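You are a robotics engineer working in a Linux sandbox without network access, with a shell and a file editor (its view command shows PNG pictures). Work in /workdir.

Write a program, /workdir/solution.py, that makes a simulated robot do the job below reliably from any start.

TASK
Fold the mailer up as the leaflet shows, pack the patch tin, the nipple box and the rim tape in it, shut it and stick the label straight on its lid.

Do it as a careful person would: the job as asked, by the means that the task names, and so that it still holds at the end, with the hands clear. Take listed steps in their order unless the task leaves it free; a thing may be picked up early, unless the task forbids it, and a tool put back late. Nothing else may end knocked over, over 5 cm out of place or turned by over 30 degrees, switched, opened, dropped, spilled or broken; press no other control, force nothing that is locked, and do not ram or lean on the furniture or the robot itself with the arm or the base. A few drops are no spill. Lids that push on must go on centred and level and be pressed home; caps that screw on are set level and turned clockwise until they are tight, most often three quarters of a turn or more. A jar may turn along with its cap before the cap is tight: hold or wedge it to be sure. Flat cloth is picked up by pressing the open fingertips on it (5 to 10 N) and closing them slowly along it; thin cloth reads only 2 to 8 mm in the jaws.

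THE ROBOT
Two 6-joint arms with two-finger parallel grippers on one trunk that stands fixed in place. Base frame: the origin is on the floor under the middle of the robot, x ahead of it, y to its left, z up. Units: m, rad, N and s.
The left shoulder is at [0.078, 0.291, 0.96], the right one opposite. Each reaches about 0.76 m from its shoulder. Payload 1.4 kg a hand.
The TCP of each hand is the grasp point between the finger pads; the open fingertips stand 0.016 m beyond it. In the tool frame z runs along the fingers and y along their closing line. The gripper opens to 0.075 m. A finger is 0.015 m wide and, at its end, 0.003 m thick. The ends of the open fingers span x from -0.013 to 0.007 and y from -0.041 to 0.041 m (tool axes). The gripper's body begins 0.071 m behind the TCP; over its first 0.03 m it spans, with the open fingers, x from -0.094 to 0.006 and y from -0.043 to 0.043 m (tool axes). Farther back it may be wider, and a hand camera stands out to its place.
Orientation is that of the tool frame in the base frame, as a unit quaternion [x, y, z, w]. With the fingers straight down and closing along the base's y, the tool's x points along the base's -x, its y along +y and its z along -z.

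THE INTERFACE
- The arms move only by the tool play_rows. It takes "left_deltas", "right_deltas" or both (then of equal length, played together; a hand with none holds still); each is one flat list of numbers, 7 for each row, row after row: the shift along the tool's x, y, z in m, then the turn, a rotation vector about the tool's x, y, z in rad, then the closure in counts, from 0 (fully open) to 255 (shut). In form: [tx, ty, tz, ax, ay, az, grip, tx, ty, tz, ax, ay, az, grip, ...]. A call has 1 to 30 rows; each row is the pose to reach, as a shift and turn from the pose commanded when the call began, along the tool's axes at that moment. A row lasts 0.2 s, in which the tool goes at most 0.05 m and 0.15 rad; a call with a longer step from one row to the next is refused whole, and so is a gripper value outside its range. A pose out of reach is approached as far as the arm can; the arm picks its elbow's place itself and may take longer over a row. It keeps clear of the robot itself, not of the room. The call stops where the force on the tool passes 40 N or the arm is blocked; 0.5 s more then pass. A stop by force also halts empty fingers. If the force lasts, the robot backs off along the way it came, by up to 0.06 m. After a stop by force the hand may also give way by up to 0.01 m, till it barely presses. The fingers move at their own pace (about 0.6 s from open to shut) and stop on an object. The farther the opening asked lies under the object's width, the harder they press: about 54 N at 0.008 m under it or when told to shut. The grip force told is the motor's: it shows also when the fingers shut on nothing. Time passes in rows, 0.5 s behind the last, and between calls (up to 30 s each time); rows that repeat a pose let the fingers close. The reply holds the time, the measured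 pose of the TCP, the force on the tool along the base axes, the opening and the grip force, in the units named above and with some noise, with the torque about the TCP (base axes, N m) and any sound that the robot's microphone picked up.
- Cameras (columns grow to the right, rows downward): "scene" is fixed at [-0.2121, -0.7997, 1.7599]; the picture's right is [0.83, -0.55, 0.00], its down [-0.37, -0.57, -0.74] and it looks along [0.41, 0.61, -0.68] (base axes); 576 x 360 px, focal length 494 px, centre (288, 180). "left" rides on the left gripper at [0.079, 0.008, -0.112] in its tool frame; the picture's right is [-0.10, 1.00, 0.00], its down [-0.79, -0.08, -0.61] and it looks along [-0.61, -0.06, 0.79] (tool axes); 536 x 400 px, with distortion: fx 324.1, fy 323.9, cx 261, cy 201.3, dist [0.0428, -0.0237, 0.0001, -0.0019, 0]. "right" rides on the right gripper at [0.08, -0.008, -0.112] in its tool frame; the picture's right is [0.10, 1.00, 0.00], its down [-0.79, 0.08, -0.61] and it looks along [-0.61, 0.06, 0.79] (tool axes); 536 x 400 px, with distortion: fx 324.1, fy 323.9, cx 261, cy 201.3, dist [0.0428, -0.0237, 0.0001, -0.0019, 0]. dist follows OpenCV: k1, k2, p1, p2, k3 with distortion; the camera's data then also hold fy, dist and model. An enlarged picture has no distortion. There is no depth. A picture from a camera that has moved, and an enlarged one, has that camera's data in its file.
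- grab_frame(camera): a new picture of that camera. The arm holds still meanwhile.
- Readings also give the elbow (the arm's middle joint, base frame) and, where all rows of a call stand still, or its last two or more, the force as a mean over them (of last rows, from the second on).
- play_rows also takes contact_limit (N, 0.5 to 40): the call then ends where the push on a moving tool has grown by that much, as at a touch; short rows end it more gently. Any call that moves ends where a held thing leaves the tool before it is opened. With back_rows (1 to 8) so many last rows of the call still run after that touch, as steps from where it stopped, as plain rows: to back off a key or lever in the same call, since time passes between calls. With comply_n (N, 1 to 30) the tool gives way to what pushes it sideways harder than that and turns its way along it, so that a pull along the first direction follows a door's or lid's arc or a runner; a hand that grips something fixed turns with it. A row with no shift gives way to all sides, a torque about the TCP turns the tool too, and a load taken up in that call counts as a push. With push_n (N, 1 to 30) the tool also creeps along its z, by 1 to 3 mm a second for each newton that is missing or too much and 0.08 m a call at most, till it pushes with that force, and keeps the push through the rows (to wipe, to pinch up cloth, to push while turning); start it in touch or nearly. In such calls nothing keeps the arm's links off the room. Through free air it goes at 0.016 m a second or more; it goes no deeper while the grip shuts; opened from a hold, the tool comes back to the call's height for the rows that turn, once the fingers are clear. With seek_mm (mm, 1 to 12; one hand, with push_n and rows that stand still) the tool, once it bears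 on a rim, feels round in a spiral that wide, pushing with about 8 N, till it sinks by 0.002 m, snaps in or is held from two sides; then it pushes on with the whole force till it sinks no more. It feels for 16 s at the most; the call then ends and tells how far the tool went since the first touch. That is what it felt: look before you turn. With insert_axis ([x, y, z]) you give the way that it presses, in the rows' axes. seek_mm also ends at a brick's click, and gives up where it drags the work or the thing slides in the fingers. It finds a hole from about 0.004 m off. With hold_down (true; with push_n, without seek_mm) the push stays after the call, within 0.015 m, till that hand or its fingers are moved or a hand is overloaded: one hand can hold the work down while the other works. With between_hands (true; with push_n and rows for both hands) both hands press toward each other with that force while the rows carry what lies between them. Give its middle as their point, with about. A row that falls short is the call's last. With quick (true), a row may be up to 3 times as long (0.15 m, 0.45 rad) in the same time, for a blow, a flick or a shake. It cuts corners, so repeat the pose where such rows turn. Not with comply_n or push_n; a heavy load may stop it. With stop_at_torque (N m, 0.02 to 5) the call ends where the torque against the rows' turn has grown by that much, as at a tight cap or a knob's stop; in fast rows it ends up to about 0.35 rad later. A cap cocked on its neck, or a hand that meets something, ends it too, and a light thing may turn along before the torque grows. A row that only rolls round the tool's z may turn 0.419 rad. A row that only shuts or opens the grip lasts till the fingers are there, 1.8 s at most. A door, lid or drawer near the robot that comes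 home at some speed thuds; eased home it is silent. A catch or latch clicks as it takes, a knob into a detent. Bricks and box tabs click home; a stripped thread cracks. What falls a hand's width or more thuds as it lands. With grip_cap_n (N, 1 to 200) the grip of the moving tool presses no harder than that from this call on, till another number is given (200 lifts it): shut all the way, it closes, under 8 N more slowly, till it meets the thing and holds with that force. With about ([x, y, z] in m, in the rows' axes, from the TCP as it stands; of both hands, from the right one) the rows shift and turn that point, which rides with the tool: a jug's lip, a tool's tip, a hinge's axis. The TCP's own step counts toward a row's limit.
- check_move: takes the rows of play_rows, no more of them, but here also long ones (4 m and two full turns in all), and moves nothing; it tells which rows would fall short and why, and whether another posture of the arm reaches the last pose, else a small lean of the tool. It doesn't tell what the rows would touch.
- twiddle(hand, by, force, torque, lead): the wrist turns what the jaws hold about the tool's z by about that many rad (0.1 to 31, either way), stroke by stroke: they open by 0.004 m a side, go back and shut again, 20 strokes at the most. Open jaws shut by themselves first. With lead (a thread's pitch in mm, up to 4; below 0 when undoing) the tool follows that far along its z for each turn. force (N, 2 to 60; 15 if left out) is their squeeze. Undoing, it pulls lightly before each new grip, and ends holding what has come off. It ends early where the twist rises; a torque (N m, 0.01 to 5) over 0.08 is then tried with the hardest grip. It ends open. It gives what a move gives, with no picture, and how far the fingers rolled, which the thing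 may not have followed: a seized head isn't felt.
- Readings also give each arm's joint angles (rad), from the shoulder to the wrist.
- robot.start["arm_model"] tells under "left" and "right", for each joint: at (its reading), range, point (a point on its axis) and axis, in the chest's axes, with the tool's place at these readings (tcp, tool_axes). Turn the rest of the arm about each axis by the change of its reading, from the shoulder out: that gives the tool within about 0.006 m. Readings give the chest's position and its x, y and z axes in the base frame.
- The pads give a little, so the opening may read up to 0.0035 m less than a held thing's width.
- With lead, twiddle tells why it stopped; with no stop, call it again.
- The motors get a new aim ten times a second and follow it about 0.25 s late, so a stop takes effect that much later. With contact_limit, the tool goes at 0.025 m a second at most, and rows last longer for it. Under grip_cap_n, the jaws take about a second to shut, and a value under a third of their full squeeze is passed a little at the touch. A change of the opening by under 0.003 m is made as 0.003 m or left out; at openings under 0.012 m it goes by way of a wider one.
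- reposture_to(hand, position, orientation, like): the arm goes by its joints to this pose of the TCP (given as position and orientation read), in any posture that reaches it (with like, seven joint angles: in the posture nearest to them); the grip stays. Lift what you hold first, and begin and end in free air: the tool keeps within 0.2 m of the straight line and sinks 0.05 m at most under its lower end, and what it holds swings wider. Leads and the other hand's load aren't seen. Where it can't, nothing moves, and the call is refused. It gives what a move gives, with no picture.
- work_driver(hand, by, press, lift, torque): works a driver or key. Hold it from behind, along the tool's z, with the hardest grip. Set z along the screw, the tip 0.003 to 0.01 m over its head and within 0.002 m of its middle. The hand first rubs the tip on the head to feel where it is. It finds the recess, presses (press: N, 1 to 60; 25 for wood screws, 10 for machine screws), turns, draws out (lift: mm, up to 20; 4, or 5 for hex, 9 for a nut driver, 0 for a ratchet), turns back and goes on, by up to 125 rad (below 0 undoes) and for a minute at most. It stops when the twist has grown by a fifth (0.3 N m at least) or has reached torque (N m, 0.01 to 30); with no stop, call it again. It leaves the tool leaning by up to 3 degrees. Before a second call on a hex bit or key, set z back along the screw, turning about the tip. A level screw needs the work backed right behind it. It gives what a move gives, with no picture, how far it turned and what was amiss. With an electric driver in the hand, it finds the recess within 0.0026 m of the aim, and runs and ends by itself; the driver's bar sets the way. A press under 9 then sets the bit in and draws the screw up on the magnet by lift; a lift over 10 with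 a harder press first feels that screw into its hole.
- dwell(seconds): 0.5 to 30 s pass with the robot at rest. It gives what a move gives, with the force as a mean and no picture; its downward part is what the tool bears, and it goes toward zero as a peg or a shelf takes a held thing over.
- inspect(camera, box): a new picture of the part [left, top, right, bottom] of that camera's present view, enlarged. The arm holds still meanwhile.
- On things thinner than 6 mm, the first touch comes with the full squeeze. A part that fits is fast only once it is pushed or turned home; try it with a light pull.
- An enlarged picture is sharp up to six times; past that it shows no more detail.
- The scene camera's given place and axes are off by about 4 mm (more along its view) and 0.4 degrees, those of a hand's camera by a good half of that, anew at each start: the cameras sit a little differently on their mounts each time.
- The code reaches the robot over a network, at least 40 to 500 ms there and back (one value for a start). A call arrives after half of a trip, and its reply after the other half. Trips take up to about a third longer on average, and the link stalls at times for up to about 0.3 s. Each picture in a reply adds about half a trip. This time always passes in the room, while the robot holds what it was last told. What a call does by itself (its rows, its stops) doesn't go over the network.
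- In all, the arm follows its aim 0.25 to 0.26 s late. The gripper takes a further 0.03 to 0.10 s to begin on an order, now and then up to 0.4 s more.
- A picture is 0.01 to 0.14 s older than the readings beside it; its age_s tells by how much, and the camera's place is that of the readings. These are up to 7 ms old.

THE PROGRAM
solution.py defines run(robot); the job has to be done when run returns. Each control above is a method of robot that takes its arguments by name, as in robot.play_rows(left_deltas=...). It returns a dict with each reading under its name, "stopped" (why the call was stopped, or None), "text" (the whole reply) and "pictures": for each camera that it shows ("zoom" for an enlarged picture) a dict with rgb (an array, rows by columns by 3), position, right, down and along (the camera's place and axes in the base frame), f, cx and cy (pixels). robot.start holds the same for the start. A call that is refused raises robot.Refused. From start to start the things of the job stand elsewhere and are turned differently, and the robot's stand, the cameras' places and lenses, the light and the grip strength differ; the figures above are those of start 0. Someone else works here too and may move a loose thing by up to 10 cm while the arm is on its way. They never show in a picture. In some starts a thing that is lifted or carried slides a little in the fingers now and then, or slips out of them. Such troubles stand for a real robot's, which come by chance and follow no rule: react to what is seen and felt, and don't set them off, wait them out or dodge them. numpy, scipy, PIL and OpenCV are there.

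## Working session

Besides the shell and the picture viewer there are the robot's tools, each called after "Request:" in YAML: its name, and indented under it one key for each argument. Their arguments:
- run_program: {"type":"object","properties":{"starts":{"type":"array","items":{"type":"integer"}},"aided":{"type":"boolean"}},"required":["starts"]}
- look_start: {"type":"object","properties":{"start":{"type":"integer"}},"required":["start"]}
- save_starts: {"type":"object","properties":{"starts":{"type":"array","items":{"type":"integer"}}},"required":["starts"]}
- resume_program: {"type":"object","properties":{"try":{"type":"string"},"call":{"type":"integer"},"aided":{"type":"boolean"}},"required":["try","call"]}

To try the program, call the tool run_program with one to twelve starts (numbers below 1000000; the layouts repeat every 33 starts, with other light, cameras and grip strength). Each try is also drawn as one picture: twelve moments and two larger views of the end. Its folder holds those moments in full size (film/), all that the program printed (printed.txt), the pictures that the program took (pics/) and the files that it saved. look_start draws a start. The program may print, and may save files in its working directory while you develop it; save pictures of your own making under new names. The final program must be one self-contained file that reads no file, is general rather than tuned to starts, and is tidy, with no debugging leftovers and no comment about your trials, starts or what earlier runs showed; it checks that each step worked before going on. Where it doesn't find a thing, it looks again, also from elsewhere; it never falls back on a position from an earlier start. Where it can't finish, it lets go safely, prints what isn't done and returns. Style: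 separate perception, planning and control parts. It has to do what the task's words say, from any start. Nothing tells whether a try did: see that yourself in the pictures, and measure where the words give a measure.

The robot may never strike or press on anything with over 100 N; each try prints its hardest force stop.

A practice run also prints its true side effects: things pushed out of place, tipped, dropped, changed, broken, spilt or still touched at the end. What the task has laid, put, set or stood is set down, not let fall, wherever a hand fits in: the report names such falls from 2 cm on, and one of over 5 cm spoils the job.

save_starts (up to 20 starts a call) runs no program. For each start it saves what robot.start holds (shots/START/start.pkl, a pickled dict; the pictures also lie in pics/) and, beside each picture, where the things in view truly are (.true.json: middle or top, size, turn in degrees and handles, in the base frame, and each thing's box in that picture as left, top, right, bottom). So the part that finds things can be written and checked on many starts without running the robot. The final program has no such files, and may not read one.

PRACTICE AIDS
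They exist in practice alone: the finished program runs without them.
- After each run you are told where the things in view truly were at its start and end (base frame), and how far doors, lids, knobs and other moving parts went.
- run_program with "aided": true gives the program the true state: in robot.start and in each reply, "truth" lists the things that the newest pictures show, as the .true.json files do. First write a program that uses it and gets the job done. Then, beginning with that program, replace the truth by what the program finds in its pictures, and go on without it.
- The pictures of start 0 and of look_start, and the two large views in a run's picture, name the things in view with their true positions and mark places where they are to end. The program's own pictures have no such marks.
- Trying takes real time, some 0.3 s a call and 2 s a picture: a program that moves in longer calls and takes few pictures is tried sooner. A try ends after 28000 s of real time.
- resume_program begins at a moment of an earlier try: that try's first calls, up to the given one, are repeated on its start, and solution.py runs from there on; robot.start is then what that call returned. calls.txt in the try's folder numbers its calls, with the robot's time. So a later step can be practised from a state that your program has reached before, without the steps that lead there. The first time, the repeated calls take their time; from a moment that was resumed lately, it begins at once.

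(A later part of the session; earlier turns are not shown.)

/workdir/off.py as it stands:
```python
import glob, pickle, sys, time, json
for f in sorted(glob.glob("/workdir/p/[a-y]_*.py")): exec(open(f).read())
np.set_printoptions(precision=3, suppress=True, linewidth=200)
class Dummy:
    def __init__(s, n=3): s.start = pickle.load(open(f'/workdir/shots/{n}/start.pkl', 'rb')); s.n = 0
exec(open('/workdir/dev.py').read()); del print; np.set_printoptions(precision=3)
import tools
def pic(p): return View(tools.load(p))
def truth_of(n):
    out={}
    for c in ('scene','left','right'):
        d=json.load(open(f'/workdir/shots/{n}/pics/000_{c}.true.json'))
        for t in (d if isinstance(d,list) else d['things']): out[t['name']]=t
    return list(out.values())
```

```bash
cd /workdir && cat p/d_space.py && cat p/j_job.py
```

```text
# ---------------------------------------------------------------- model of the free space

RANDOM = np.random.default_rng(0)
TABLE = 0.73
SHELF = np.array([0.145, 0.42, 0.85])


def stand_distance(P):
    """Clearance of points from the shelf that carries the arms, and from the mast on it."""
    beyond = vec(P[..., 0], np.abs(P[..., 1]), P[..., 2]) - SHELF
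    return np.minimum(norm(beyond.clip(0)) + beyond.max(-1).clip(None, 0) - 0.019, norm(P[..., :2]) - 0.035)


def finger_distance(P, opening):
    """Rough signed distance of points in the tool frame from the fingers."""
    x, y, up = P[..., 0], np.abs(P[..., 1]) - opening / 2, 0.016 - P[..., 2]
    slant = np.minimum((-x - 0.0045 - up) * 0.71, (-x + 0.06 - 2.2 * up) * 0.41)
    outer = y - 0.003 - np.maximum(0.17 * up, 0.33 * up - 0.0045)
    return np.maximum.reduce([-up, up - 0.08, x - 0.0065, -x - 0.094, slant, 0.04 * up - y, outer])


def body_distance(P, opening):
    """Rough signed distance of points in the tool frame from the gripper's body, its motor and the camera."""
    x, y, z = P[..., 0], np.abs(P[..., 1]), P[..., 2]
    plate = np.maximum.reduce([np.abs(x + 0.044) - 0.05, y - np.maximum(0.043, opening / 2 + 0.024), np.abs(z + 0.075) - 0.013])
    motor = np.maximum(np.hypot(x + 0.044, y) - 0.03, np.abs(z + 0.14) - 0.055)
    camera = np.maximum.reduce([np.abs(x - 0.042) - 0.057, y - 0.02, np.abs(z + 0.12) - 0.016])
    return np.minimum.reduce([plate, motor, camera])


def nearby(P, corners, margin):
    """Those of the points that lie within a margin of the box round the corners."""
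    corners = corners.reshape(-1, 3)
    return P[((P > corners.min(0) - margin) & (P < corners.max(0) + margin)).all(1)]


def line_distance(P, a, b, most=0.09):
    """The least distance of the points from each line between a and b, up to the most that matters."""
    P, a, way = (part.astype(np.float32) for part in (nearby(P, np.array([a, b]), most), a, b - a))
    length = dot(way, way)[..., None]
    ahead = way @ P.T - dot(way, a)[..., None]
    along = np.clip(ahead / length, 0, 1)
    squares = dot(P, P) - 2 * a @ P.T + dot(a, a)[..., None] + along * (along * length - 2 * ahead)
    return np.sqrt(squares.min(-1, initial=most ** 2).clip(0))


@lru_cache(64)
def hand_parts(opening):
    """Points on the hand's convex parts, in the tool frame: lower and upper fingers, plate, motor, camera."""
    half = opening / 2 / MM
    wide = max(43, half + 24)
    levels = [grid(xs, np.add(ys, half), [z]).T for xs, ys, z in (((-4.5, 6.5), (0, 3), 16), ((-29, 6.5), (1, 8), -12),
                                                                 ((-56, -25, 6.5), (2, 17), -40), ((-93, -44, 6.5), (3, 22), -54))]
    fingers = [np.vstack(part) * [1, side, 1] for part in (levels[:3], levels[2:]) for side in SIDES]
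    plate = grid((-94, -60, -27, 6.5), (-wide, -wide / 2, 0, wide / 2, wide), (-62, -88)).T
    angle, z = grid(np.arange(0, 360, 45), (-110, -135, -160, -190))
    camera = grid((-15, 25, 65, 99), (-20, 20), (-104, -136)).T
    return [part * MM for part in (*fingers, plate, vec(-44 + 30 * cosd(angle), 30 * sind(angle), z), camera)]


def arm_parts(arm, q, opening):
    """Points on the convex parts of a hand and its arm."""
    ball, T = unit(np.vstack([np.eye(3), -np.eye(3), grid(SIDES, SIDES, SIDES).T])), arm.true(q)
    parts = [apply(T, part) for part in hand_parts(opening)]
    for a, b, radius in zip(*arm.linkage.bones(q), BONE_RADII):
        spine = np.linspace(a, b, 2 + int(norm(b - a) / 0.035))
        parts += [np.vstack([c + radius * ball, d + radius * ball]) for c, d in zip(spine, spine[1:])]
    return parts


def arm_points(arm, q, opening):
    return np.unique(np.vstack(arm_parts(arm, q, opening)), axis=0)


class Space:
    """Tells how much clearance postures have from the table, the robot and the things that stand about."""

    def __init__(self, table):
        self.table, self.front, self.tray = table, 0.0, None
        self.things = {}

    def fixed(self, without=()):
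        return np.vstack([np.zeros((0, 3))] + [points for name, points in self.things.items() if name not in without])

    def own_margin(self, arm, q, T, opening):
        """Clearance from the joints' limits, the table (but for the fingertips), the upper arm and the robot's stand.
        The robot guards its stand by the motors' readings, and as if the jaws were open."""
        local = np.vstack(hand_parts(opening))
        hand = apply(T, local)
        starts, ends = arm.linkage.bones(q)
        joints, shoulder, upper = ends[..., 2:, :], starts[..., :1, :], ends[..., :1, :] - starts[..., :1, :]
        along = (dot(hand - shoulder, upper) / dot(upper, upper)).clip(-0.2, 1)
        low = hand[..., 2] - self.table + np.interp(local[:, 2], [-0.04, -0.012, 0.016], [0, 0.01, 1])
        guarded = apply(arm.linkage.forward(q)[0], np.vstack(hand_parts(OPEN)))
        hand_room = np.minimum.reduce([low, stand_distance(guarded), norm(hand - shoulder - along[..., None] * upper) - 0.056])
        joint_room = np.minimum(joints[..., 2] - self.table, stand_distance(joints)) - BONE_RADII[2:]
        return np.minimum.reduce([arm.linkage.room(q) * 0.12, hand_room.min(-1), joint_room.min(-1)])

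    @staticmethod
    def hand_margin(T, opening, points, fingers=True):
        """Clearance of the hand from the points."""
        local = apply(inv(T).astype(np.float32), nearby(points, apply(T, np.vstack(hand_parts(opening))), 0.045).astype(np.float32))
        distance = body_distance(local, opening)
        return (np.minimum(distance, finger_distance(local, opening)) if fingers else distance).min(-1, initial=0.045)

    def arm_margin(self, arm, q, T, opening, points, fingers=True):
        """Clearance of the hand and the arm from the points."""
        starts, ends = np.moveaxis(arm.linkage.bones(q), -2, 1)
        bones = [line_distance(points, a, b) - radius for a, b, radius in zip(starts, ends, BONE_RADII)]
        return np.minimum.reduce([self.hand_margin(T, opening, points, fingers), *bones])

    def margin(self, arm, T, opening, points, touched=None, other=None, q=None, spare=0.0):
        """The least of all clearances for each pose. The fingers may meet the points in `touched`;
        `other` are points on the other arm. The robot's own limits count as so much roomier as `spare` says."""
        shape = T.shape[:-2]
        T = T.reshape(-1, 4, 4)
        q = arm.solve(T) if q is None else q.reshape(-1, 6)
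        result = self.own_margin(arm, q, T, opening) + spare
        for group, fingers, kept in ((other, True, 0.018 - spare), (points, True, 0.0), (touched, False, 0.0)):
            alive = np.flatnonzero(result > -0.004)
            for i in (np.array_split(alive, len(alive) // 200 + 1) if group is not None and len(alive) else ()):
                result[i] = np.minimum(result[i], self.arm_margin(arm, q[i], T[i], opening, group, fingers) - kept)
        return result.reshape(shape)

    def route(self, arm, goal, opening, points, other):
        """Legs from the arm's aim to the goal posture: out of the narrows, through free air, and into the narrows."""
        def margin(q):
            T = arm.true(q)
            load = apply(T, TIP[None] if arm.load is None else arm.load)
            room = np.minimum(self.margin(arm, T, opening, points, other=other, q=q, spare=0.012), load[..., 2].min(-1) - self.table)
            return room if arm.load is None else np.minimum(room, np.minimum(tree.query(load)[0], stand_distance(load)).min(-1))

        def stand_off(q):
            if margin(q) > 0.028:
                return q
            ways = unit(grid(*[(-1, -0.4, 0, 0.4, 1)] * 2, (0, 0.4, 1)).T)
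            tracks = arm.solve(pose(ways[:, None] * np.linspace(0.01, 0.07, 7)[:, None]) @ arm.true(q))
            room = margin(tracks).clip(None, 0.028)
            best = np.argmax(room.sum(1) + 3 * room.min(1) + 2 * room[:, -1])
            return tracks[best, room[best].argmax()]

        def clear(wanted, a, b):
            q = np.linspace(a, b, 4 + int(np.abs(b - a).max() / 0.05))
            return all(margin(q[offset::4]).min() > wanted for offset in (2, 0, 1, 3))

        def detour(*vias):
            return np.abs(np.diff([start, *vias, end], axis=0) * [1, 1, 1, 0.6, 0.6, 0.3]).sum()

        tree = cKDTree(np.vstack([points, other]))
        start, end = stand_off(arm.aim_q), stand_off(goal)
        for wanted in np.minimum((0.022, 0.012), margin(np.array([start, end])).min() - 0.003):
            if clear(wanted, start, end):
                return [start], [end], [goal]
            stray = RANDOM.uniform(0.2, 1.6, (600, 1)) * (RANDOM.normal(size=(600, 6)) * [0.06, 0.06, 0.04, 0.25, 0.25, 0.25] + [0, 0, 0.08, 0, 0, 0])
            middle = arm.true(start + RANDOM.uniform(-0.2, 1.2, (600, 1)).clip(0, 1) * (end - start))
            q = arm.solve(pose(middle[:, :3, 3] + stray[:, :3], rot(stray[:, 3:]) @ middle[:, :3, :3]))
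            vias, near, far = sorted(q[margin(q) > wanted + 0.005], key=detour), [], []
            for via in vias[:20] + vias[20::4]:
                reached, leads_on = clear(wanted, start, via), clear(wanted, via, end)
                if reached and leads_on:
                    return [start], [via, end], [goal]
                near, far = near + [via] * reached, far + [via] * leads_on
            for pair in sorted(itertools.product(near, far), key=lambda pair: detour(*pair))[::1 + len(near) * len(far) // 120]:
                if clear(wanted, *pair):
                    return [start], [*pair, end], [goal]
        raise Trouble(f"the {arm.side} hand finds no free way to {np.round(arm.true(goal)[:3, 3], 3)}")

# ---------------------------------------------------------------- the job

class Bench:
    """What is known of the bench, and the moves and looks that all steps share."""

    def __init__(self, robot):
        self.rig = Rig(robot)
        self.eyes = Eyes(self.rig)
        self.space = Space(TABLE)
        self.planner = Planner(self.space, self.rig.arms)
        self.mailer = self.label = self.holder = None
        self.firm, self.spares = {}, spares()

    def others(self, arm):
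        """Points on the other arm and on what it carries."""
        other = self.rig.other(arm)
        return np.vstack([arm_points(other, other.aim_q, other.opening)] + ([] if other.load is None else [apply(other.aim, other.load)]))

    def obstacles(self):
        return np.vstack([self.space.fixed()] + ([self.mailer.points()] if self.mailer else []))

    def go(self, arm, T, opening=None, insist=True):
        """Takes a hand through free air to a pose; if it insists, an idle hand that bars the way goes high up first."""
        route = partial(self.space.route, arm, arm.solve(T), max(arm.opening, opening or 0), self.obstacles())
        try:
            legs = route(self.others(arm))
        except Trouble:
            if not insist or self.holder not in (None, arm):
                raise
            self.rest(self.rig.other(arm), True)
            legs = route(self.others(arm))
        self.rig.swing(arm, legs, opening)

    def rest(self, arm, high=False):
        """Takes a hand out of the way: high up, or to where it sees the mailer."""
        eye = self.eyes.wide.T[:3, 3]
        T = rest_pose(arm, eye, MIDDLE) if high else watch_pose(self.space, arm, eye, self.mailer, self.others(arm))
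        distance, angle = gap(arm.aim, T)
        if distance > 0.03 or angle > 0.1:
            self.go(arm, T, insist=not high)
        self.rig.realign(arm)
        if arm.opening < 0.045:
            self.rig.grip(arm, OPEN)

    def rest_both(self, high=False):
        for arm in sorted(self.rig.arms, key=lambda arm: arm.aim[2, 3] + arm.sign * arm.aim[1, 3]):
            self.rest(arm, high)

    def track(self):
        views = [self.eyes.scene(self.mailer.points(), 0.04)] + [self.eyes.hand(arm) for arm in self.rig.arms]
        return Track(self.mailer, views, self.firm)

    def look(self, *worked):
        """Measures the mailer anew; `worked` are the creases that were bent since the last look."""
        lost = False
        for _ in range(4):
            self.rest_both(lost)
            track, guess = self.track(), self.mailer
            mailer = track.shape(CREASES if lost else worked)
            lost = track.share(PANELS) < 0.33
            if not lost:
                self.mailer = mailer
                if gap(mailer.T, guess.T)[0] < 0.035:
                    return
        raise Trouble("the mailer is lost from sight")

    def confirm(self):
        """Makes sure that the mailer still lies where it was seen."""
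        distance, angle = gap(self.track().fit.mailer.T, self.mailer.T)
        if distance > 0.012 or angle > 0.12:
            raise Trouble("the mailer has been moved")

    def seek_blank(self):
        """The flat blank as the scene camera sees it, and that view. Failing its own, a hand's view tells it where to look."""
        for arm in (None, *self.rig.arms):
            blank = Mailer(find_blank(self.eyes.hand(arm) if arm else self.eyes.scene(MIDDLE, 0.04)))
            wide = self.eyes.scene(blank.points(), 0.04)
            fit = Fit(blank, [wide], doubts(0.03, 4), (25, 16, 10, 6, 4, 3, 2, 2))
            if fit.found.sum() > 0.4 * fit.expected.sum():
                return fit.mailer, wide
        raise Trouble("the mailer's blank is not in sight")

    def calibrate(self, blank):
        """Finds both arms' errors from how the hands see the blank in many postures; gives the blank's true pose."""
        arms, T = self.rig.arms, blank.T
        sightings, fingertips = {arm: [] for arm in arms}, {}
        for arm in arms:
            tips = []
            for viewpoint in survey_poses(self.space, arm, blank.T, self.others(arm), 7):
                self.go(arm, viewpoint, OPEN)
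                view = self.eyes.hand(arm)
                seen = sight_blank(view, blank.bent({}, T), len(sightings[arm]) < 3)
                tips.append(sight_fingertips(view, arm.mount))
                fingertips[arm] = np.ma.median(np.ma.masked_invalid(tips), 0).filled(np.nan)
                if seen:
                    sightings[arm].append((view, *seen))
                    T = adjust(arms, sightings, fingertips, T)
            self.rest(arm, True)
        return T if all(len(found) > 3 for found in sightings.values()) else None

    def survey(self):
        """Finds the blank and, from how the cameras see it, the errors of both arms and of the scene camera."""
        self.rest_both(True)
        blank, _ = self.seek_blank()
        for _ in range(3):
            before, T = blank.T, self.calibrate(blank)
            blank, wide = self.seek_blank()
            if T is not None and gap(before, blank.T)[0] < 0.004:
                self.mailer = Mailer(T)
                self.space.front = self.mailer.points()[:, 0].min()
                return self.eyes.correct_scene(wide, Fit(self.mailer, [wide], doubts(), (20, 14, 9, 6, 4, 3, 2, 2)).cameras[0])
            for arm in self.rig.arms:
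                arm.errors = arm.usual_errors()
        raise Trouble("the hands' cameras do not make the blank out")

    def scout(self):
        """Looks over both sides of the table for the spares, the label and what else must not be touched."""
        views, found = [], {name: [] for name in PATTERNS}
        for arm in self.rig.arms:
            middle = vec(0.44, 0.35 * arm.sign, TABLE)
            side = [self.eyes.scene(middle + grid((-0.24, 0.24), (-0.27, 0.27), (0, 0.1)).T)]
            for y in (0.24, 0.4, 0.58):
                self.go(arm, scout_pose(self.space, arm, vec(0.42, y * arm.sign, TABLE), self.obstacles(), self.others(arm)), OPEN)
                side.append(self.eyes.hand(arm))
            self.rest(arm, True)
            for (name, pattern), view in itertools.product(PATTERNS.items(), side):
                T, score = pattern.find([view], pattern.area(middle, (0.24, 0.28)))
                found[name] += [(score + (view is not side[0]), T)] * int(score > SURE)
            views += side
        self.scouted = views  # dev
        for name, candidates in found.items():
            print("scout", name, [(T[:2, 3] * 1000, round(float(score), 2)) for score, T in candidates])  # dev
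            if candidates:
                self.note(name, max(candidates, key=lambda pair: pair[0])[1])
        driver = find_driver(views)
        if driver is not None:
            self.space.things["driver"] = driver_points(driver)
        for name in PATTERNS:
            if not found[name]:
                self.locate(name, pose(self.row().mean(0)) if name in self.spares and len(self.row()) else None)
        self.space.tray = tray_pose(self.row())
        self.space.things["tray"] = apply(self.space.tray, TRAY_RIM)

    def row(self):
        """The places of the spares that have been seen."""
        return np.array([spare.T[:3, 3] for spare in self.spares.values() if spare.T is not None])

    def note(self, name, top):
        """Takes note of where the top of a spare or the label was seen."""
        if name == "label":
            self.label, self.space.things["feeder"] = top, feeder_berth(top)
        else:
            self.spares[name].lies(top)
            self.space.things[name] = self.spares[name].points()

    def overlook(self, target, slant=(0, 0), arm=None):
        """The view of a hand that goes above the target."""
        arm = arm or max(self.rig.arms, key=lambda arm: arm.sign * target[1])
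        if self.holder is None:
            self.rest(self.rig.other(arm))
        self.go(arm, overlook_pose(self.space, arm, target, slant, self.obstacles(), self.others(arm)), OPEN)
        return self.eyes.hand(arm)

    def anchored(self, view):
        """The view with its camera placed by how the shut mailer shows in it."""
        fit = Fit(self.mailer, [view], doubts(0.004, 1.5))
        view.T = self.mailer.T @ inv(fit.mailer.T) @ view.T @ twist(fit.cameras[0])
        print("anchor", untwist(inv(self.mailer.T) @ fit.mailer.T)[[0, 1, 5]] * [1e3, 1e3, 57.3], fit.found.sum(), fit.expected.sum()); keepview(view, "laid")  # dev
        return view

    def sight_label(self, view, raised=0):
        """The label's pose on the lid, and its score."""
        goal = label_place(self.mailer)
        pattern = label_pattern(goal[2, 3], raised)
        return pattern.find([self.anchored(view)], pattern.area(goal[:3, 3], 0.04), goal)

    def haunts(self, pattern, last):
        """Where to look for a thing: where it was, where the scene camera suggests, in the mailer, and all over the table."""
        if last is not None:
            yield last[:3, 3]
        self.rest_both(high=True)
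        yield pattern.find([self.eyes.scene()], pattern.area((0.45, 0), (0.27, 0.6)))[0][:3, 3]
        yield self.mailer.T[:3, 3]
        yield from grid((0.3, 0.52), (-0.4, -0.15, 0.15, 0.4), [TABLE]).T

    def locate(self, name, last):
        """Finds a spare or the label from close above; as shiny things glare, from more than one side if need be. Gives the view."""
        pattern = PATTERNS[name]
        for spot in self.haunts(pattern, last):
            for slant in ((0, 0), (0.35, 0), (0.1, 0.3), (0.1, -0.3)):
                view = self.overlook(vec(*spot[:2], pattern.height), slant)
                view.hide(self.mailer.raised(), 0.002)
                T, score = pattern.find([view], pattern.area(spot, 0.16))
                keepview(view, "locate"); print("locate", name, T[:2, 3] * 1000, "%.0f %.2f" % (heading(T), score))  # dev
                if score > SURE and norm((T[:3, 3] - spot)[:2]) < 0.05:
                    self.note(name, T)
                    return view
                spot = T[:3, 3] if score > SURE else spot
        raise Trouble(f"the {name} is not in sight")
```

```bash
cd /workdir && cat p/c_model.py | sed -n 150,224p && cat p/f_things.py && cat p/e_rig.py
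```

```text
    return {spare.name: spare for spare in things}


def tray_pose(row):
    """The tray's pose, from where the spares lie on it."""
    return pose(row.mean(0), axes(EZ, np.linalg.svd(row - row.mean(0))[2][0]))


TRAY = np.array([0.24, 0.12])
TRAY_RIM = vec(*rim_points(SQUARE * TRAY, 0.01)[0].T, 0.008)


# ---------------------------------------------------------------- model of the label and its feeder
# The label's frame: x to its right, y to the top of its text, z out of its face. It bends between thirds of its sides.

LABEL = np.array([100, 92]) * MM
THIRD = LABEL / 3


def bent_corner(side, roll, tilt):
    """The frame of a front corner of the label when its side is raised by `roll` and its front by `tilt`."""
    return shift(side * THIRD[0] / 2) @ turn(EY, -side * roll) @ shift(0, -THIRD[1] / 2) @ turn(EX, -tilt)


def drooping(points, side, bends):
    """Points of the label as it hangs from a front corner, for each set of bends: those of the front row in its three columns,
    then those between the columns, all from the held side on."""
    def hinge(spot, axis, angle):
        return pose(spot) @ turn(axis, angle) @ pose(-spot)

    fronts = hinge(-THIRD[1] / 2 * EY, EX, bends[:, :3])
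    columns = [inv(fronts[:, 0])]
    for x, angle in zip((0.5, -0.5), bends[:, 3:].T):
        columns.append(columns[-1] @ hinge(side * x * THIRD[0] * EX, EY, -side * angle))
    tiles = [T for index, column in enumerate(columns) for T in (column @ fronts[:, index], column)]
    tile = 2 * np.digitize(-side * points[:, 0] / THIRD[0], (-0.5, 0.5)) + (points[:, 1] > -THIRD[1] / 2)
    hanging = np.empty((len(bends), len(points), 3))
    for index, T in enumerate(tiles):
        hanging[:, tile == index] = apply(T, points[tile == index])
    return hanging


def label_grip(side, way, across, deep, flip):
    """The tool in the frame of a front corner of the label, coming from its front turned by `way` to its side."""
    back = vec(side * sind(way), -cosd(way), 0)
    R = axes(-back, np.where(flip < 0, -1, 1)[..., None] * np.cross(back, EZ))
    return pose(vec(side * (THIRD[0] - across), deep - THIRD[1], 0) - R @ TIP, R)


def feeder_points(label):
    """Points on the feeder and its lip, from the pose of the label on it."""
    lip = grid(np.linspace(-0.052, 0.052, 27), (-0.0305, -0.026), (-0.002, 0)).T
    return np.vstack([block_points(label @ shift(0, 0.0365, -0.075), (0.12, 0.118, 0.075), 0.01), apply(label, lip)])


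def feeder_berth(label):
    """Points round the feeder and its label, for the hands to keep off while they have other work."""
    edge = grid(np.linspace(-0.05, 0.05, 11), [-0.048], [0]).T
    return np.vstack([block_points(label @ shift(0, 0.0365, -0.075), (0.131, 0.129, 0.079), 0.01), apply(label, edge)])


def driver_points(foot):
    """Points on the driver in its holder, and on the rim of the wheel that stands beyond it."""
    angle = np.arange(0, 360, 10)
    rim = foot + vec(0, np.sign(foot[1]) * 0.255 + 0.19 * cosd(angle), 0.2 + 0.19 * sind(angle))
    return np.vstack([block_points(pose(foot), (0.03, 0.03, 0.122)), block_points(pose(foot), (0.075, 0.075, 0.015), 0.025), rim - 0.02 * EX, rim + 0.02 * EX])


def label_place(mailer):
    """Where the label belongs on the shut lid."""
    return mailer.T @ shift(0.012, 0.001, PANELS["back"].length + CARD / 2)


def sits_well(label, mailer):
    return (np.abs(untwist(inv(label_place(mailer)) @ label)[[0, 1, 5]]) < [0.012, 0.007, 0.07]).all()


# ---------------------------------------------------------------- perception: the other things

LIGHT, YELLOW, GREEN, BLUE, VIOLET = np.array([(1, 1, 1), (1.5, 1.5, -3), (-1.5, 3, -1.5), (-3, 0, 3), (0, -3, 3)]) / 3


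class Pattern:
    """How a thing's flat top looks. Each mark is an outline (mm) and a colour, or either of two, that is stronger within it than
    around it, over the contrast at which it counts in full. `period` is the turn after which the pattern looks the same.
    A `plain` face is of one pale colour between its first mark and the others."""

    def __init__(self, height, marks, period=360, where=None, plain=False):
        rims = [rim_points(outline * MM, np.clip(cv2.arcLength(outline.astype(np.float32), True) / 22, 6, 12) * MM) for outline, *_ in marks]
        points, ways = (np.vstack(part) for part in zip(*rims))
        kept = where(points) if where else slice(None)
        self.marks = np.repeat(np.eye(len(marks)), [len(rim[0]) for rim in rims], 0)[kept]
        self.colours = [self.marks @ [mark[which] for mark in marks] for which in (1, -1)]
        self.points, self.outward = vec(*points[kept].T, 0), vec(ways[kept, 1], -ways[kept, 0], 0)
        self.height, self.period, self.plain, self.radius = height, period, plain, norm(self.points).max()

    def score(self, views, T, width=0.0012):
        """How well the views bear the pattern out at each pose, 1 at best. Colours are taken `width` either side of the lines."""
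        total, count = np.zeros((2, len(T), self.marks.shape[1]))
        pairs = np.vstack([self.points - width * self.outward, self.points + width * self.outward])
        for view in views:
            distance = np.median(norm(T[:, :3, 3] - view.T[:3, 3]))
            soft = cv2.GaussianBlur(view.rgb.astype(np.float32), (0, 0), max(0.5, 0.45 * width * view.f[0] / distance))
            near = np.flatnonzero((np.abs(view.project(T[:, :3, 3]) - view.size / 2) < 0.6 * view.size).all(1))
            for part in np.array_split(near, len(near) // 4000 + 1):
                pixels = view.project(apply(T[part], pairs)).reshape(len(part), 2, len(self.points), 2)
                (within, beyond), seen = np.moveaxis(sample(soft, pixels), 1, 0), view.shows(pixels).all(1)
                contrast = np.maximum(*[np.einsum("ijk,jk->ij", within - beyond, colour) for colour in self.colours]) / ((within + beyond) @ LIGHT + 30)
                merit = np.tanh(contrast)
                if self.plain:
                    face = np.where(self.marks[:, :1], within, beyond)
                    mean = (face * seen[..., None]).sum(1, keepdims=True) / seen.sum(1).clip(1)[:, None, None]
                    merit -= 2 * (np.abs(face - mean) @ LIGHT / (mean @ LIGHT + 15) - 0.1).clip(0, 0.5) + (1 - mean.min(-1) / 80).clip(0)
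                total[part] += (merit * seen) @ self.marks
                count[part] += seen @ self.marks
        scores = total / np.maximum(count, 0.75 * self.marks.sum(0))
        return (scores.mean(1) + scores.min(1)) / 2

    def find(self, views, places, like=None):
        """The pattern's likeliest level pose at or near these points, which lie up to a quarter of its radius apart, and its score.
        `like` is a pose that is known to be turned about the same way."""
        step = self.radius / 4
        turns = np.arange(0, max(self.period, 1), 20.0) if like is None else heading(like) + np.array([-20, 0, 20])
        T = (pose(places)[:, None] @ turn(EZ, turns)).reshape(-1, 4, 4)
        for kept in (40, 12, 4, 1, 1):
            T = T[np.argsort(-self.score(views, T, np.clip(0.6 * step, 0.0012, 0.009)))[:kept]]
            step /= 2.2
            x, y, angle = grid(*[np.arange(-2, 3) * step] * 2, np.degrees(np.arange(-2, 3) * step / self.radius) if self.period else [0])
            T = (T[:, None] @ shift(x, y) @ turn(EZ, angle)).reshape(-1, 4, 4)
        scores = self.score(views, T)
        return T[scores.argmax()], scores.max()

    def area(self, middle, span):
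        """Places for `find` within a span (in x and y) of a point."""
        step = self.radius / 4
        return vec(*middle[:2], self.height) + grid(*[np.arange(-int(half / step), int(half / step) + 1) * step for half in np.broadcast_to(span, 2)], [0]).T


CIRCLE = vec(cosd(np.arange(0, 360, 20)), sind(np.arange(0, 360, 20))) / 2
PRINT, BARCODE = SQUARE * (49, 15) + (0, 7.5), SQUARE * (67, 18) + (0, -24)
SURE = 0.46


def label_pattern(height, raised):
    """The label on the tan lid; without its front row and one side, if that side's corner is bent up."""
    flat = (lambda P: (raised * P[:, 0] < THIRD[0] / 2) & (P[:, 1] > -THIRD[1] / 2 - 0.003)) if raised else None
    return Pattern(height, [(SQUARE * LABEL / MM, LIGHT / 0.15), (SQUARE * LABEL / MM, BLUE / 0.12)], where=flat)


PATTERNS = {
    "rim tape": Pattern(TABLE + 0.02, [(CIRCLE * 52.6, YELLOW / 0.15), (CIRCLE * 32, -YELLOW / 0.15)], 0),
    "nipple box": Pattern(TABLE + 0.021, [(SQUARE * (58, 40), LIGHT / 0.15, YELLOW / 0.04), (PRINT, -LIGHT / 0.08), (PRINT, VIOLET / 0.025)], plain=True),
    "patch tin": Pattern(TABLE + 0.02, [(SQUARE * (70, 42), GREEN / 0.1), (SQUARE * (55, 16) + (0, 7.5), LIGHT / 0.12)]),
    "label": Pattern(TABLE + 0.075, [(SQUARE * LABEL / MM, LIGHT / 0.2), (BARCODE, -LIGHT / 0.08)])}


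class Face:
    """The print on the label, from a view that shows it lying flat at the pose T; finer from step to step."""

    SHARES = 0.72 ** np.arange(-1, 12)
    HANGING = np.array([0, 0, 0, 0, 0, 0, 15, 2, 2, 7, 2]), np.array([0.008, 0.008, 0.0015, 0.015, 0.015, 0.1, 4, 4, 4, 4, 4])

    def __init__(self, view, T):
        self.steps = []
        for blur in np.maximum(0.004 * self.SHARES, 0.0008):
            points = grid(*(np.arange(-half, half, max(1.2 * blur, 0.002)) for half in LABEL / 2 - 0.005), [0]).T
            self.steps.append((blur, points, sample(self.ink(view, T, blur), view.project(apply(T, points)))))

    @staticmethod
    def ink(view, T, blur):
        """By how much thin strokes are darker than the paper round them."""
        scale = view.f[0] / norm(T[:3, 3] - view.T[:3, 3])
        grey = cv2.GaussianBlur(view.rgb.mean(2).astype(np.float32), (0, 0), 0.7) + 10
        paper = cv2.morphologyEx(grey, cv2.MORPH_CLOSE, np.ones((int(0.007 * scale) | 1,) * 2))
        return cv2.GaussianBlur(1 - grey / paper, (0, 0), blur * scale)

    def slide(self, view, T, pivot):
        """How far the label, hanging from its point `pivot`, has slid from the pose T within its plane; also how well the print matches."""
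        (usual, spread), best = self.HANGING, np.zeros((1, 11))
        for share, (blur, points, known) in zip(self.SHARES, self.steps):
            x = np.repeat(best, 1500 // len(best), 0) + share * RANDOM.normal(size=(1500, 11))
            moves, bends = np.split(usual + x * spread, [6], 1)
            pixels = view.project(apply(T @ pose(pivot) @ twist(moves) @ pose(-pivot), drooping(points, np.sign(pivot[0]), bends)))
            shown = view.shows(pixels)
            a, b = (shown * (ink - (ink * shown).sum(1, keepdims=True) / shown.sum(1, keepdims=True).clip(1))
                    for ink in (sample(self.ink(view, T, blur), pixels), known))
            scores = dot(a, b) / (norm(a) * norm(b) + 1e-6) * np.minimum(shown.mean(1) / 0.6, 1)
            best = x[np.argsort(0.002 * dot(x, x) - scores)[:20]]
        return pose(pivot) @ twist((best.mean(0) * spread)[:6] * [1, 1, 0, 0, 0, 1]) @ pose(-pivot), scores.max()


def find_driver(views):
    """The foot of the blue driver that stands upright on the bench, or None if no view shows it."""
    feet = grid(np.arange(0.2, 0.7, 0.004), np.arange(-0.75, 0.75, 0.004), [TABLE]).T
    handle, votes = feet[:, None] + np.linspace(0.075, 0.115, 5)[:, None] * EZ, 0
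    for view in views:
        pixels = view.project(handle)
        red, green, blue = np.moveaxis(sample(cv2.GaussianBlur(view.rgb.astype(np.float32), (0, 0), 1.5), pixels), -1, 0)
        votes = votes + (np.clip((blue - (red + green) / 2) / (blue + 20) / 0.15 - 1, -0.3, 1) * view.shows(pixels)).mean(1)
    best = (votes > 0.9 * votes.max()) & (norm(feet - feet[votes.argmax()]) < 0.04)
    print("driver", feet[best].mean(0) * 1000, votes.max())  # dev
    return feet[best].mean(0) if votes.max() > 0.45 else None

# ---------------------------------------------------------------- control

ROW = 0.2


class Rig:
    """Moves both arms along paths of true hand poses."""

    def __init__(self, robot):
        self.robot = robot
        self.left, self.right = self.arms = [Arm(side, robot.start) for side in ("left", "right")]
        self.clicks = 0

    def other(self, arm):
        return self.right if arm is self.left else self.left

    def take(self, reply):
        """Takes a reply's readings and sounds in."""
        for arm in self.arms:
            arm.read(reply)
        self.clicks += sum(line.count("click") for line in reply["text"].splitlines() if line.startswith("heard:"))
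        return reply

    @staticmethod
    def paced(arm, stations, speed, spin):
        """Rows of motor angles from the first station through the others, at an even pace."""
        q = np.vstack(stations)
        q = np.vstack([np.linspace(a, b, 1 + int(np.abs(b - a).max() / 0.04), endpoint=False) for a, b in zip(q, q[1:])] + [q[-1]])
        T = arm.linkage.forward(q)[0]
        distance, angle = gap(T[:-1], T[1:])
        cost = np.maximum.reduce([distance / speed, angle / spin, np.abs(np.diff(q, axis=0)).max(1) / 0.9, 0 * angle + 1e-6])
        clock = np.r_[0, np.cumsum(cost)]
        ticks = np.linspace(0, clock[-1], 1 + int(np.ceil(clock[-1] / ROW)))[1:]
        return np.stack([np.interp(ticks, clock, joint) for joint in q.T], 1)

    def play(self, arm, track, openings=None, **options):
        """Plays rows of motor angles. That card slips out of the jaws only matters where they are meant to be shut on it,
        and that a row falls short only where it is far from the end. A stop also ends the other hand's press."""
        track = np.asarray(track)
        openings = np.clip(np.broadcast_to(arm.opening if openings is None else openings, len(track)), 0, OPEN)
        while len(track):
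            q, opening = track[:30], openings[:30]
            steps = untwist(inv(arm.linkage.forward(arm.aim_q)[0]) @ arm.linkage.forward(q)[0])
            reply = self.take(self.robot.play_rows(**{arm.side + "_deltas": np.c_[steps, 255 * (1 - opening / OPEN)].ravel().tolist()}, **options))
            stopped, short = reply["stopped"], re.search(r"row (\d+):[^)]*short by", reply["text"])
            done = np.abs(q - arm.q).max(1).argmin() + 1 if stopped else int(short[1]) if short else len(q)
            arm.aim_q, arm.opening = arm.q if stopped or short else q[-1], float(opening[done - 1])
            arm.trail += list(q[:done]) if arm.trail else []
            if short and gap(arm.aim, arm.true(track[-1]))[0] > 0.015:
                raise Trouble(f"the {arm.side} hand falls short")
            if stopped:
                other = self.other(arm)
                named = other if f"({other.side} hand)" in stopped else arm
                touched, slid = "as was asked" in stopped, "left the tool" in stopped and named.opening > 0 and named.load is None
                press, other.aim_q = other.aim_q, other.q
                if not (touched or slid):
                    raise Trouble(stopped.split(";")[0])
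                self.play(other, self.paced(other, [other.aim_q, press], 0.06, 0.5))
            if short or (stopped and touched):
                return
            track, openings = track[done:], openings[done:]

    def realign(self, arm):
        """Rows count from the robot's own aim, which a stop leaves somewhere near; in free air this sets it exactly again."""
        T = arm.linkage.forward(arm.aim_q)[0]
        distance, angle = gap(arm.at, arm.aim)
        if distance > 0.0025 or angle > 0.015:
            with contextlib.suppress(self.robot.Refused):
                self.take(self.robot.reposture_to(hand=arm.side, position=T[:3, 3].tolist(), like=arm.angles,
                                                  orientation=Rotation.from_matrix(T[:3, :3]).as_quat().tolist()))

    def rows(self, arm, stations, speed=0.08, spin=0.6):
        """Rows that take the hand along straight lines through the poses."""
        T = np.concatenate([arm.aim[None], np.reshape(stations, (-1, 4, 4))])
        distance, angle = gap(T[:-1], T[1:])
        counts = 1 + np.maximum(distance / 0.015, angle / 0.08).astype(int)
        q = arm.solve(np.concatenate([blend(a, b, np.arange(1, n + 1) / n) for a, b, n in zip(T, T[1:], counts)]))
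        if arm.linkage.room(q[-1]) < -0.1 or arm.linkage.room(q).min() < -0.15:
            raise Trouble(f"the {arm.side} hand cannot reach {np.round(T[-1, :3, 3], 3)}")
        return self.paced(arm, [arm.aim_q, q], speed, spin)

    def move(self, arm, *stations, speed=0.08, spin=0.6, opening=None, **options):
        rows = self.rows(arm, np.concatenate([np.reshape(T, (-1, 4, 4)) for T in stations]), speed, spin)
        self.play(arm, rows, opening, **options)

    def trim(self, arm, T, within=0.001):
        """Makes up for what the soft joints leave between the hand and the pose; gives that allowance."""
        for _ in range(3):
            miss = arm.solve(T) - arm.q
            if norm(place(arm.at, TIP) - place(T, TIP)) < within and gap(arm.at, T)[1] < 0.02:
                break
            self.play(arm, [arm.aim_q + 0.8 * miss])
        return arm.aim @ inv(T)

    def bear(self, arm, stations, limit):
        """Goes through the poses in small steps, until the hand pushes with this force."""
        for q in self.rows(arm, stations, 0.0075):
            if norm(arm.force) < limit:
                self.play(arm, [q])

    def swing(self, arm, legs, opening=None):
        """Goes by the joints along a route's legs, fast only on the middle one; the fingers move on that one too."""
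        rows, openings, arm.trail = [arm.aim_q], [], [arm.aim_q]
        for leg, speed, width in zip(legs, (0.06, 0.2, 0.05), (None, opening, opening)):
            if np.abs(np.array(leg) - rows[-1]).max() > 1e-6 or leg is legs[1]:
                rows += list(self.paced(arm, [rows[-1], *leg], speed, 0.68))
                openings += [arm.opening if width is None else width] * (len(rows) - 1 - len(openings))
        self.play(arm, rows[1:], openings)
        if arm.load is None:
            arm.trail = []

    def retreat(self, arm, length=0.07):
        """Goes back by so much: the way it came if the hand is on a route or carries something, or else along its fingers."""
        if not arm.trail:
            return self.move(arm, arm.at, arm.at @ shift(z=-length), speed=0.05)
        way, arm.trail = np.array(arm.trail[::-1]), []
        far = np.flatnonzero(gap(arm.true(way), arm.at)[0] > length)
        self.play(arm, self.paced(arm, [arm.aim_q, way[:far[0] + 1 if len(far) else None]], 0.06, 0.5))

    def grip(self, arm, opening, **options):
        self.play(arm, [arm.aim_q], opening, **options)

    def wait(self, seconds):
        self.take(self.robot.dwell(seconds=seconds))
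```

```bash
cd /workdir && ls runs | tail -15; ls runs/098_start149; tail -8 runs/098_start149/calls.txt | cut -c1-600; cat runs/098_start149/printed.txt; cat t_x.py; cat p/l_steps.py
```

```text
097_start67
097_start89
097_start90
098_start132
098_start133
098_start137
098_start141
098_start144
098_start145
098_start146
098_start148
098_start149
098_start150
098_start151
098_start152
calls.txt
film
film.png
pics
printed.txt
solution.py
846 1742.4 s play_rows
847 1743.0 s inspect
848 1743.6 s grab_frame
849 1744.2 s grab_frame
850 1748.1 s play_rows
851 1748.5 s grab_frame
852 1753.9 s play_rows
853 1760.1 s play_rows
__name__='x'; exec(open('/workdir/t_all.py').read())
src=open('/workdir/t_c.py').read(); exec(src[src.rindex('def why(make'):]); exec(src[src.index('def say('):src.index('def near(')])
def M(x,y,yaw,ang={}): return Mailer(shift(x,y,0.7315)@turn(EZ,yaw-90.)).bent(ang)
def use(n):
    global b,L,R,PL
    b=fake(n); L,R=b.rig.arms; PL=b.planner; return b


class Job(Hands):
    """The steps of the leaflet. Each is repeated until the cameras show that it is done."""

    def attempt(self, work):
        """Does a piece of work. After a mishap it frees the hands, looks at the mailer and tells what went wrong."""
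        try:
            work()
            return ""
        except Trouble as trouble:
            print(f"Mishap: {trouble}.")
            self.let_go()
            self.look()
            return f" ({trouble})"

    def until(self, failure, done, work, tries=5):
        cause = ""
        for _ in range(tries):
            if done():
                return
            cause = self.attempt(work) or cause
        if not done():
            raise Trouble(failure + cause)

    def pinch_up(self, failure, done, plan, wish):
        margins = [3 * MM, 1.5 * MM, 4.5 * MM, 0, 6 * MM, 2 * MM, 4 * MM, -MM]
        self.until(failure, done, lambda: self.pinch(self.planned(plan, wish), margins.pop(0)), len(margins))

    def raise_front(self):
        wish = 0.38, 0.02
        self.pinch_up("the front wall does not come off the table", lambda: self.mailer["front"] > 13, Planner.front_start, wish)
        self.until("the front wall does not stay up", lambda: self.mailer["front"] > 76,
                   lambda: self.sweep(self.planned(Planner.front_sweep, wish), 5, 25), 7)

    def raise_back(self):
        wish = 0.33, 0.03

        def raised(planner, mailer):
            ears = sorted(BACK_EARS, key=lambda name: -mailer[name])
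            return first(planner.back_raise(mailer, ear) for ear in ears if mailer[ear] > 13 or mailer["back"] > 20)

        self.pinch_up("no back ear comes off the table",
                      lambda: max(self.mailer[ear] for ear in BACK_EARS) > 13 or self.mailer["back"] > 20, Planner.back_start, wish)
        self.until("the back wall does not stay up", lambda: self.mailer["back"] > 70, lambda: self.lead(self.planned(raised, wish), 8, 50), 7)
        self.raise_front()

    def turn_ears_in(self):
        for ear in BACK_EARS + FRONT_EARS:
            self.until("an ear does not stay in", lambda: self.mailer[ear] > 62,
                       lambda: self.sweep(self.planned(partial(Planner.ear_sweep, ear=ear), (0.37, 0.02)), 1, 2))

    def fold_side(self, side):
        plan = Planner.side_lift if self.mailer["outer", side] < 25 else Planner.side_roll
        self.roll(self.planned(partial(plan, side=side), (0.38, 0.02 * side)))

    def raise_sides(self):
        for side in SIDES:
            self.until("a side wall does not come up", lambda: self.mailer["outer", side] > 25, partial(self.fold_side, side))

    def roll_sides(self):
        def roll():
            """The inner wall lands on a front wall that leans in, and the ear of one that leans out keeps it from going home."""
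            if not self.firm and (tried or not 88.5 < self.mailer["front"] < 92.5):
                self.lead(self.planned(Planner.square_front, (0.38, 0.02)), 1)
            tried.append(side)
            self.fold_side(side)

        for side in SIDES:
            self.rig.clicks, tried = 0, []
            self.until("a side wall does not click home", lambda: self.rig.clicks and self.mailer["outer", side] > 76, roll, 6)
            self.firm |= finished(side)
            self.mailer = self.mailer.bent(self.firm)
        self.firm |= {"front": 89, "back": 90}
        self.mailer = self.mailer.bent(self.firm)

    def pack(self):
        for spare in self.spares.values():
            self.until(f"the {spare.name} is not in the mailer", partial(self.packed, spare), partial(self.fetch, spare), 6)
            self.space.things.pop(spare.name, None)

    def packed(self, spare):
        """Tells whether the spare was last seen in the mailer, clear of where the wings and the flap will be."""
        items(self)  # dev
        within = inside(PACKING_ROOM, apply(inv(self.mailer.T), spare.points())[:, :2])
        return within.all() or (within.any() and not self.planner.pack(self.mailer, spare))

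    def fetch(self, spare):
        """Puts a spare in its slot and looks at it there; one that lies awkwardly for that is first laid down anew."""
        wish = 0.36, -0.03
        self.locate(spare.name, spare.T)
        try:
            stroke = self.planned(partial(Planner.pack, spare=spare), wish)
        except NoRoom:
            stroke = self.planner.turn_spare(self.mailer, spare, self.mailer.bent({}, shift(*wish, self.mailer.T[2, 3]) @ turn(EZ, -90)))
        laid = self.transfer(stroke, spare)
        self.look()
        self.locate(spare.name, laid)

    def crease_lid(self):
        """The wrists only follow the flap well off the middle, so the mailer goes to the side where there is more room."""
        wish = min(((0.39, -0.12), (0.39, 0.12)), key=lambda spot: Slide(self.mailer, self.space).crowding(vec(*spot, -90)))
        for side in SIDES:
            wing = "wing", side
            self.until("a wing does not fold", lambda: self.mailer[wing] > 30,
                       lambda: self.lead(self.planned(partial(Planner.wing_fold, wing=wing), wish), 1))
            self.until("a wing does not stay folded", lambda: self.mailer[wing] > 78,
                       lambda: self.crimp(self.planned(partial(Planner.crimp, wing=wing), wish)))
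        self.until("the flap does not fold", lambda: self.mailer["flap"] > 42, lambda: self.lead(self.planned(Planner.flap_fold, wish), 3))

    def shut(self):
        """Shuts the lid at a place where the label can then be put on."""
        self.locate("label", self.label)
        self.rest_both()
        self.until("the lid does not stay shut", lambda: self.mailer["lid"] > 76,
                   lambda: self.tuck(self.planned(partial(Planner.last_tuck, label=self.label), (0.38, 0.02))))
        self.firm |= SHUT
        self.mailer = self.mailer.bent(self.firm)

    def stick_label(self):
        def take():
            view = self.locate("label", self.label)
            self.rest_both()
            stroke = self.planner.labelling(self.mailer, self.label)
            if not stroke:
                raise Trouble("the hands find no way to take the label")
            self.peel(stroke)
            laid.append(self.lay(stroke, Face(view, self.label)))
            self.release(stroke)

        def rub():
            self.tap(self.planned(lambda planner, mailer: planner.rubbing(mailer, mailer.T @ on_lid), (0.38, 0.02)))
            laid.clear()

        laid = []
        self.until("the label does not get onto the lid", lambda: laid, take, 3)
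        on_lid = inv(self.mailer.T) @ laid[0]
        self.until("the label is not pressed on", lambda: not laid, rub, 3)
        self.look()
        seen, score = self.sight_label(self.overlook(label_place(self.mailer)[:3, 3]))
        goal = label_place(self.mailer); lshot(self, "end", goal[:3, 3]); print("label", untwist(inv(goal) @ seen) * [1e3, 1e3, 1e3, 0, 0, 57.3], "%.2f" % score)  # dev
        if score < SURE or not sits_well(seen, self.mailer):
            raise Trouble("the label does not sit straight on the lid")
```

```bash
cd /workdir && ls runs/098_start149/film runs/098_start149/pics | tail -30; cat t_all.py | head -60; sed -n 1,80p p/k_fold.py
```

```text
835_left.json
835_left.png
838_zoom.json
838_zoom.png
839_left.json
839_left.png
840_right.json
840_right.png
841_left.json
841_left.png
842_zoom.json
842_zoom.png
855_right.json
855_right.png
864_right.json
864_right.png
877_zoom.json
877_zoom.png
878_left.json
878_left.png
879_right.json
879_right.png
909_zoom.json
909_zoom.png
910_left.json
910_left.png
911_right.json
911_right.png
913_right.json
913_right.png
import os; os.environ['OMP_NUM_THREADS']=os.environ['OPENBLAS_NUM_THREADS']='1'
exec(open('/workdir/off.py').read())
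import re as _re
items=lambda b: None
def driver_of(n):
    for f in sorted(glob.glob(f'/workdir/runs/*_start*/log.txt'))[::-1]:
        if int(f.split('_start')[1].split('/')[0])%33==n:
            m=_re.search(r'^driver \[\s*(\S+)\s+(\S+)',open(f).read(),_re.M)
            if m: return vec(float(m[1])/1e3,float(m[2])/1e3,TABLE)
class Fake(Job):
    out=[]
    def say(s,what,st): s.out.append('%s%s:%.0f%s'%(what,st.arm.side[0].upper(),st.room*1e3,'/%.0f'%(st.hold.room*1e3) if st.hold else '')+(' [%.0fs]'%(time.process_time()-s.t0) if time.process_time()-s.t0>8 else '')); s.t0=time.process_time()
    def look(s,*a): pass
    def rest_both(s,*a,**k): pass
    def let_go(s): pass
    def attempt(s,work): work(); return ""
    def locate(s,name,last):
        if name!='label': s.spares[name].T=last; s.space.things[name]=s.spares[name].points()
    def moved(s,st): s.mailer=s.mailer.bent({},st.shapes[-1].T); d=Slide(s.mailer,s.space).intrusion(np.array([[*m.T[:2,3],heading(m.T)] for m in st.shapes])).max(); s.say('>(%.0f,%.0f,%.0f)'%(*s.mailer.T[:2,3]*1e3,heading(s.mailer.T)+90)+('!%.0f'%(d*1e3) if d else ''),st)
    def shove(s,st): s.moved(st)
    def pinch(s,st,m): s.mailer=s.mailer.bent({st.panel:25 if st.panel=='front' else 21}); s.say('p',st)
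    def sweep(s,st,*a): s.mailer=s.mailer.bent({st.panel:87 if st.panel=='front' else 84}); s.say(tag(st.panel),st)
    def lead(s,st,linger,*a):
        if not linger: return s.moved(st)
        if st.panel=='front': return s.say('sq',st)
        s.mailer=st.shapes[-1]; s.mailer=s.mailer.bent({st.panel:min(29,s.mailer[st.panel])} if 'ear' in kind(st.panel) else {}); s.say(tag(st.panel),st)
    def roll(s,st):
        side=st.panel[1]
        if 'home' in st.stages: s.rig.clicks=2; s.mailer=s.mailer.bent(finished(side))
        else: s.mailer=s.mailer.bent(rolled(side,44,30))
        s.say(('roll' if 'home' in st.stages else 'lift')+'(%s)'%tag(st.hold.panel),st)
    def crimp(s,st): s.mailer=s.mailer.bent({st.panel:87}); s.say('crimp',st)
    def tuck(s,st): s.mailer=s.mailer.bent(SHUT); s.say('tuck',st)
    def transfer(s,st,spare): s.say(spare.name.split()[1],st); return st['set'][0]@inv(st['pick'][0])@spare.T
    def stick_label(s):
        st=s.planner.labelling(s.mailer,s.label)
        if not st: raise Trouble('no label way')
        s.say('label',st); s.say('rub',s.planner.rubbing(s.mailer,label_place(s.mailer)))
def fake(n):
    b=restore(Dummy(),"093_start22/s31.pkl"); b.__class__=Fake; b.out=[]; b.t0=time.process_time(); tr=truth_of(n)
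    b.rig.wait=lambda s: None
    b.space=Space(TABLE); b.planner=Planner(b.space,b.rig.arms); b.firm={}; b.mailer=true_mailer(tr); b.mailer=Mailer(b.mailer.T)
    b.space.front=b.mailer.points()[:,0].min(); b.spares={s.name:s for s in true_spares(tr)}
    for s in b.spares.values(): b.note(s.name,s.top)
    b.note('label',true_label(tr)); b.space.tray=tray_pose(b.row()); b.space.things['tray']=apply(b.space.tray,TRAY_RIM)
    d=driver_of(n)
    if d is not None: b.space.things['driver']=driver_points(d)
    return b
NAMES=["raise_front", "raise_back", "turn_ears_in", "raise_sides", "roll_sides", "pack", "crease_lid", "shut", "stick_label"]
if __name__=='__main__':
    for n in map(int,sys.argv[1:]):
        b=fake(n); t0=time.process_time()
        try:
            for name in NAMES: getattr(b,name)()
        except Trouble as e: b.out.append('FAIL %s %s'%(name,e))
        print(n,'%.0fs'%(time.process_time()-t0),' '.join(b.out),flush=True)


class Hands(Bench):
    """The ways to move and bend the card, the spares and the label."""

    def planned(self, plan, wish):
        """What the plan gives for the mailer where it lies, or else after it was moved to a better place."""
        for _ in range(4):
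            stroke = plan(self.planner, self.mailer)
            if stroke:
                return stroke
            self.relocate(plan, np.array([*wish, -90]))
        raise NoRoom("the hands find no room for the work")

    def relocate(self, plan, wish):
        """Slides the mailer to a place near the wished one where the plan has room to spare."""
        mailer, planner, slide = self.mailer, self.planner, Slide(self.mailer, self.space)
        if "lid" in self.firm:
            raise NoRoom("the hands find no room at the shut mailer")
        how, work = (planner.carry, partial(self.lead, linger=0)) if mailer["front"] > 60 else (planner.shove, self.shove)
        model = plan(Planner(Space(TABLE), planner.arms), mailer.bent({}, slide.poses(wish)))
        places = slide.places(wish, np.vstack([np.zeros((0, 3))] + [stroke.swept() for stroke in (model, model and model.hold) if stroke]))
        for need, count in ((0.009, 8), (0.006, 20), (0.004, 40)):
            for goal in places[:count]:
                planner.need = need
                stroke = plan(planner, mailer.bent({}, slide.poses(goal))) and first(how(mailer, slide.way(goal, berth)) for berth in (0.045, 0.025))
                planner.need = 0.004
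                if stroke:
                    return work(stroke)
                self.rig.wait(0.5)
        raise NoRoom("there is no place on the table where the hands reach the work")

    def reach(self, stroke):
        """Takes the hand to where the stroke begins; an idle hand that is in its way goes to rest first."""
        arm, T = stroke.arm, stroke.poses
        for high in (False, True):
            if self.holder is None and self.space.arm_margin(arm, arm.solve(T), T, OPEN, self.others(arm)).min() < 0.035:
                self.rest(self.rig.other(arm), high)
        self.go(arm, T[0], stroke.openings[0])
        if self.holder is None:
            self.confirm()

    def let_go(self):
        """Frees the hands after a mishap. What a hand carries is first taken back and set down."""
        rig, holder, self.holder = self.rig, self.holder, None
        for arm in sorted(rig.arms, key=lambda arm: arm is holder):
            with contextlib.suppress(Trouble):
                if arm.load is not None and arm.width > 0.02:
                    rig.retreat(arm, np.inf)
                    rig.move(arm, shift(z=TABLE - apply(arm.at, arm.load)[:, 2].min()) @ arm.at, contact_limit=10)
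                arm.load = None
                if arm.opening < arm.width - MM:
                    rig.grip(arm, arm.width + 0.012)
                if self.space.margin(arm, arm.at, arm.opening, self.obstacles(), spare=0.05) < 0.015:
                    rig.retreat(arm)

    def shove(self, stroke):
        """Presses on the flat card and drags it along."""
        rig, arm, down = self.rig, stroke.arm, stroke["there"]
        drag = 6 * unit(np.gradient(place(down, TIP), axis=0) * [1, 1, 0]) * np.linspace(0.5, 1, len(down))[:, None]
        self.reach(stroke)
        rig.move(arm, down[0], arm.pushing(down[0], -8 * EZ), speed=0.04)
        rig.move(arm, arm.pushing(down, drag - 8 * EZ), speed=0.06, spin=0.3)
        self.mailer = stroke.shapes[-1]
        rig.move(arm, arm.at, shift(z=0.05) @ down[-1])
        self.look()

    @contextlib.contextmanager
    def held(self, hold, force=12):
        """One hand bears on the mailer, pressing down with this force, while the other works."""
        rig, arm, T = self.rig, hold.arm, hold["there"][0]
        self.reach(hold)
        rig.move(arm, T, arm.pushing(T, -force * EZ), speed=0.04)
        self.holder = arm
        yield
        self.holder = None
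        rig.move(arm, T, hold["in"])

    @contextlib.contextmanager
    def gripped(self, hold):
```

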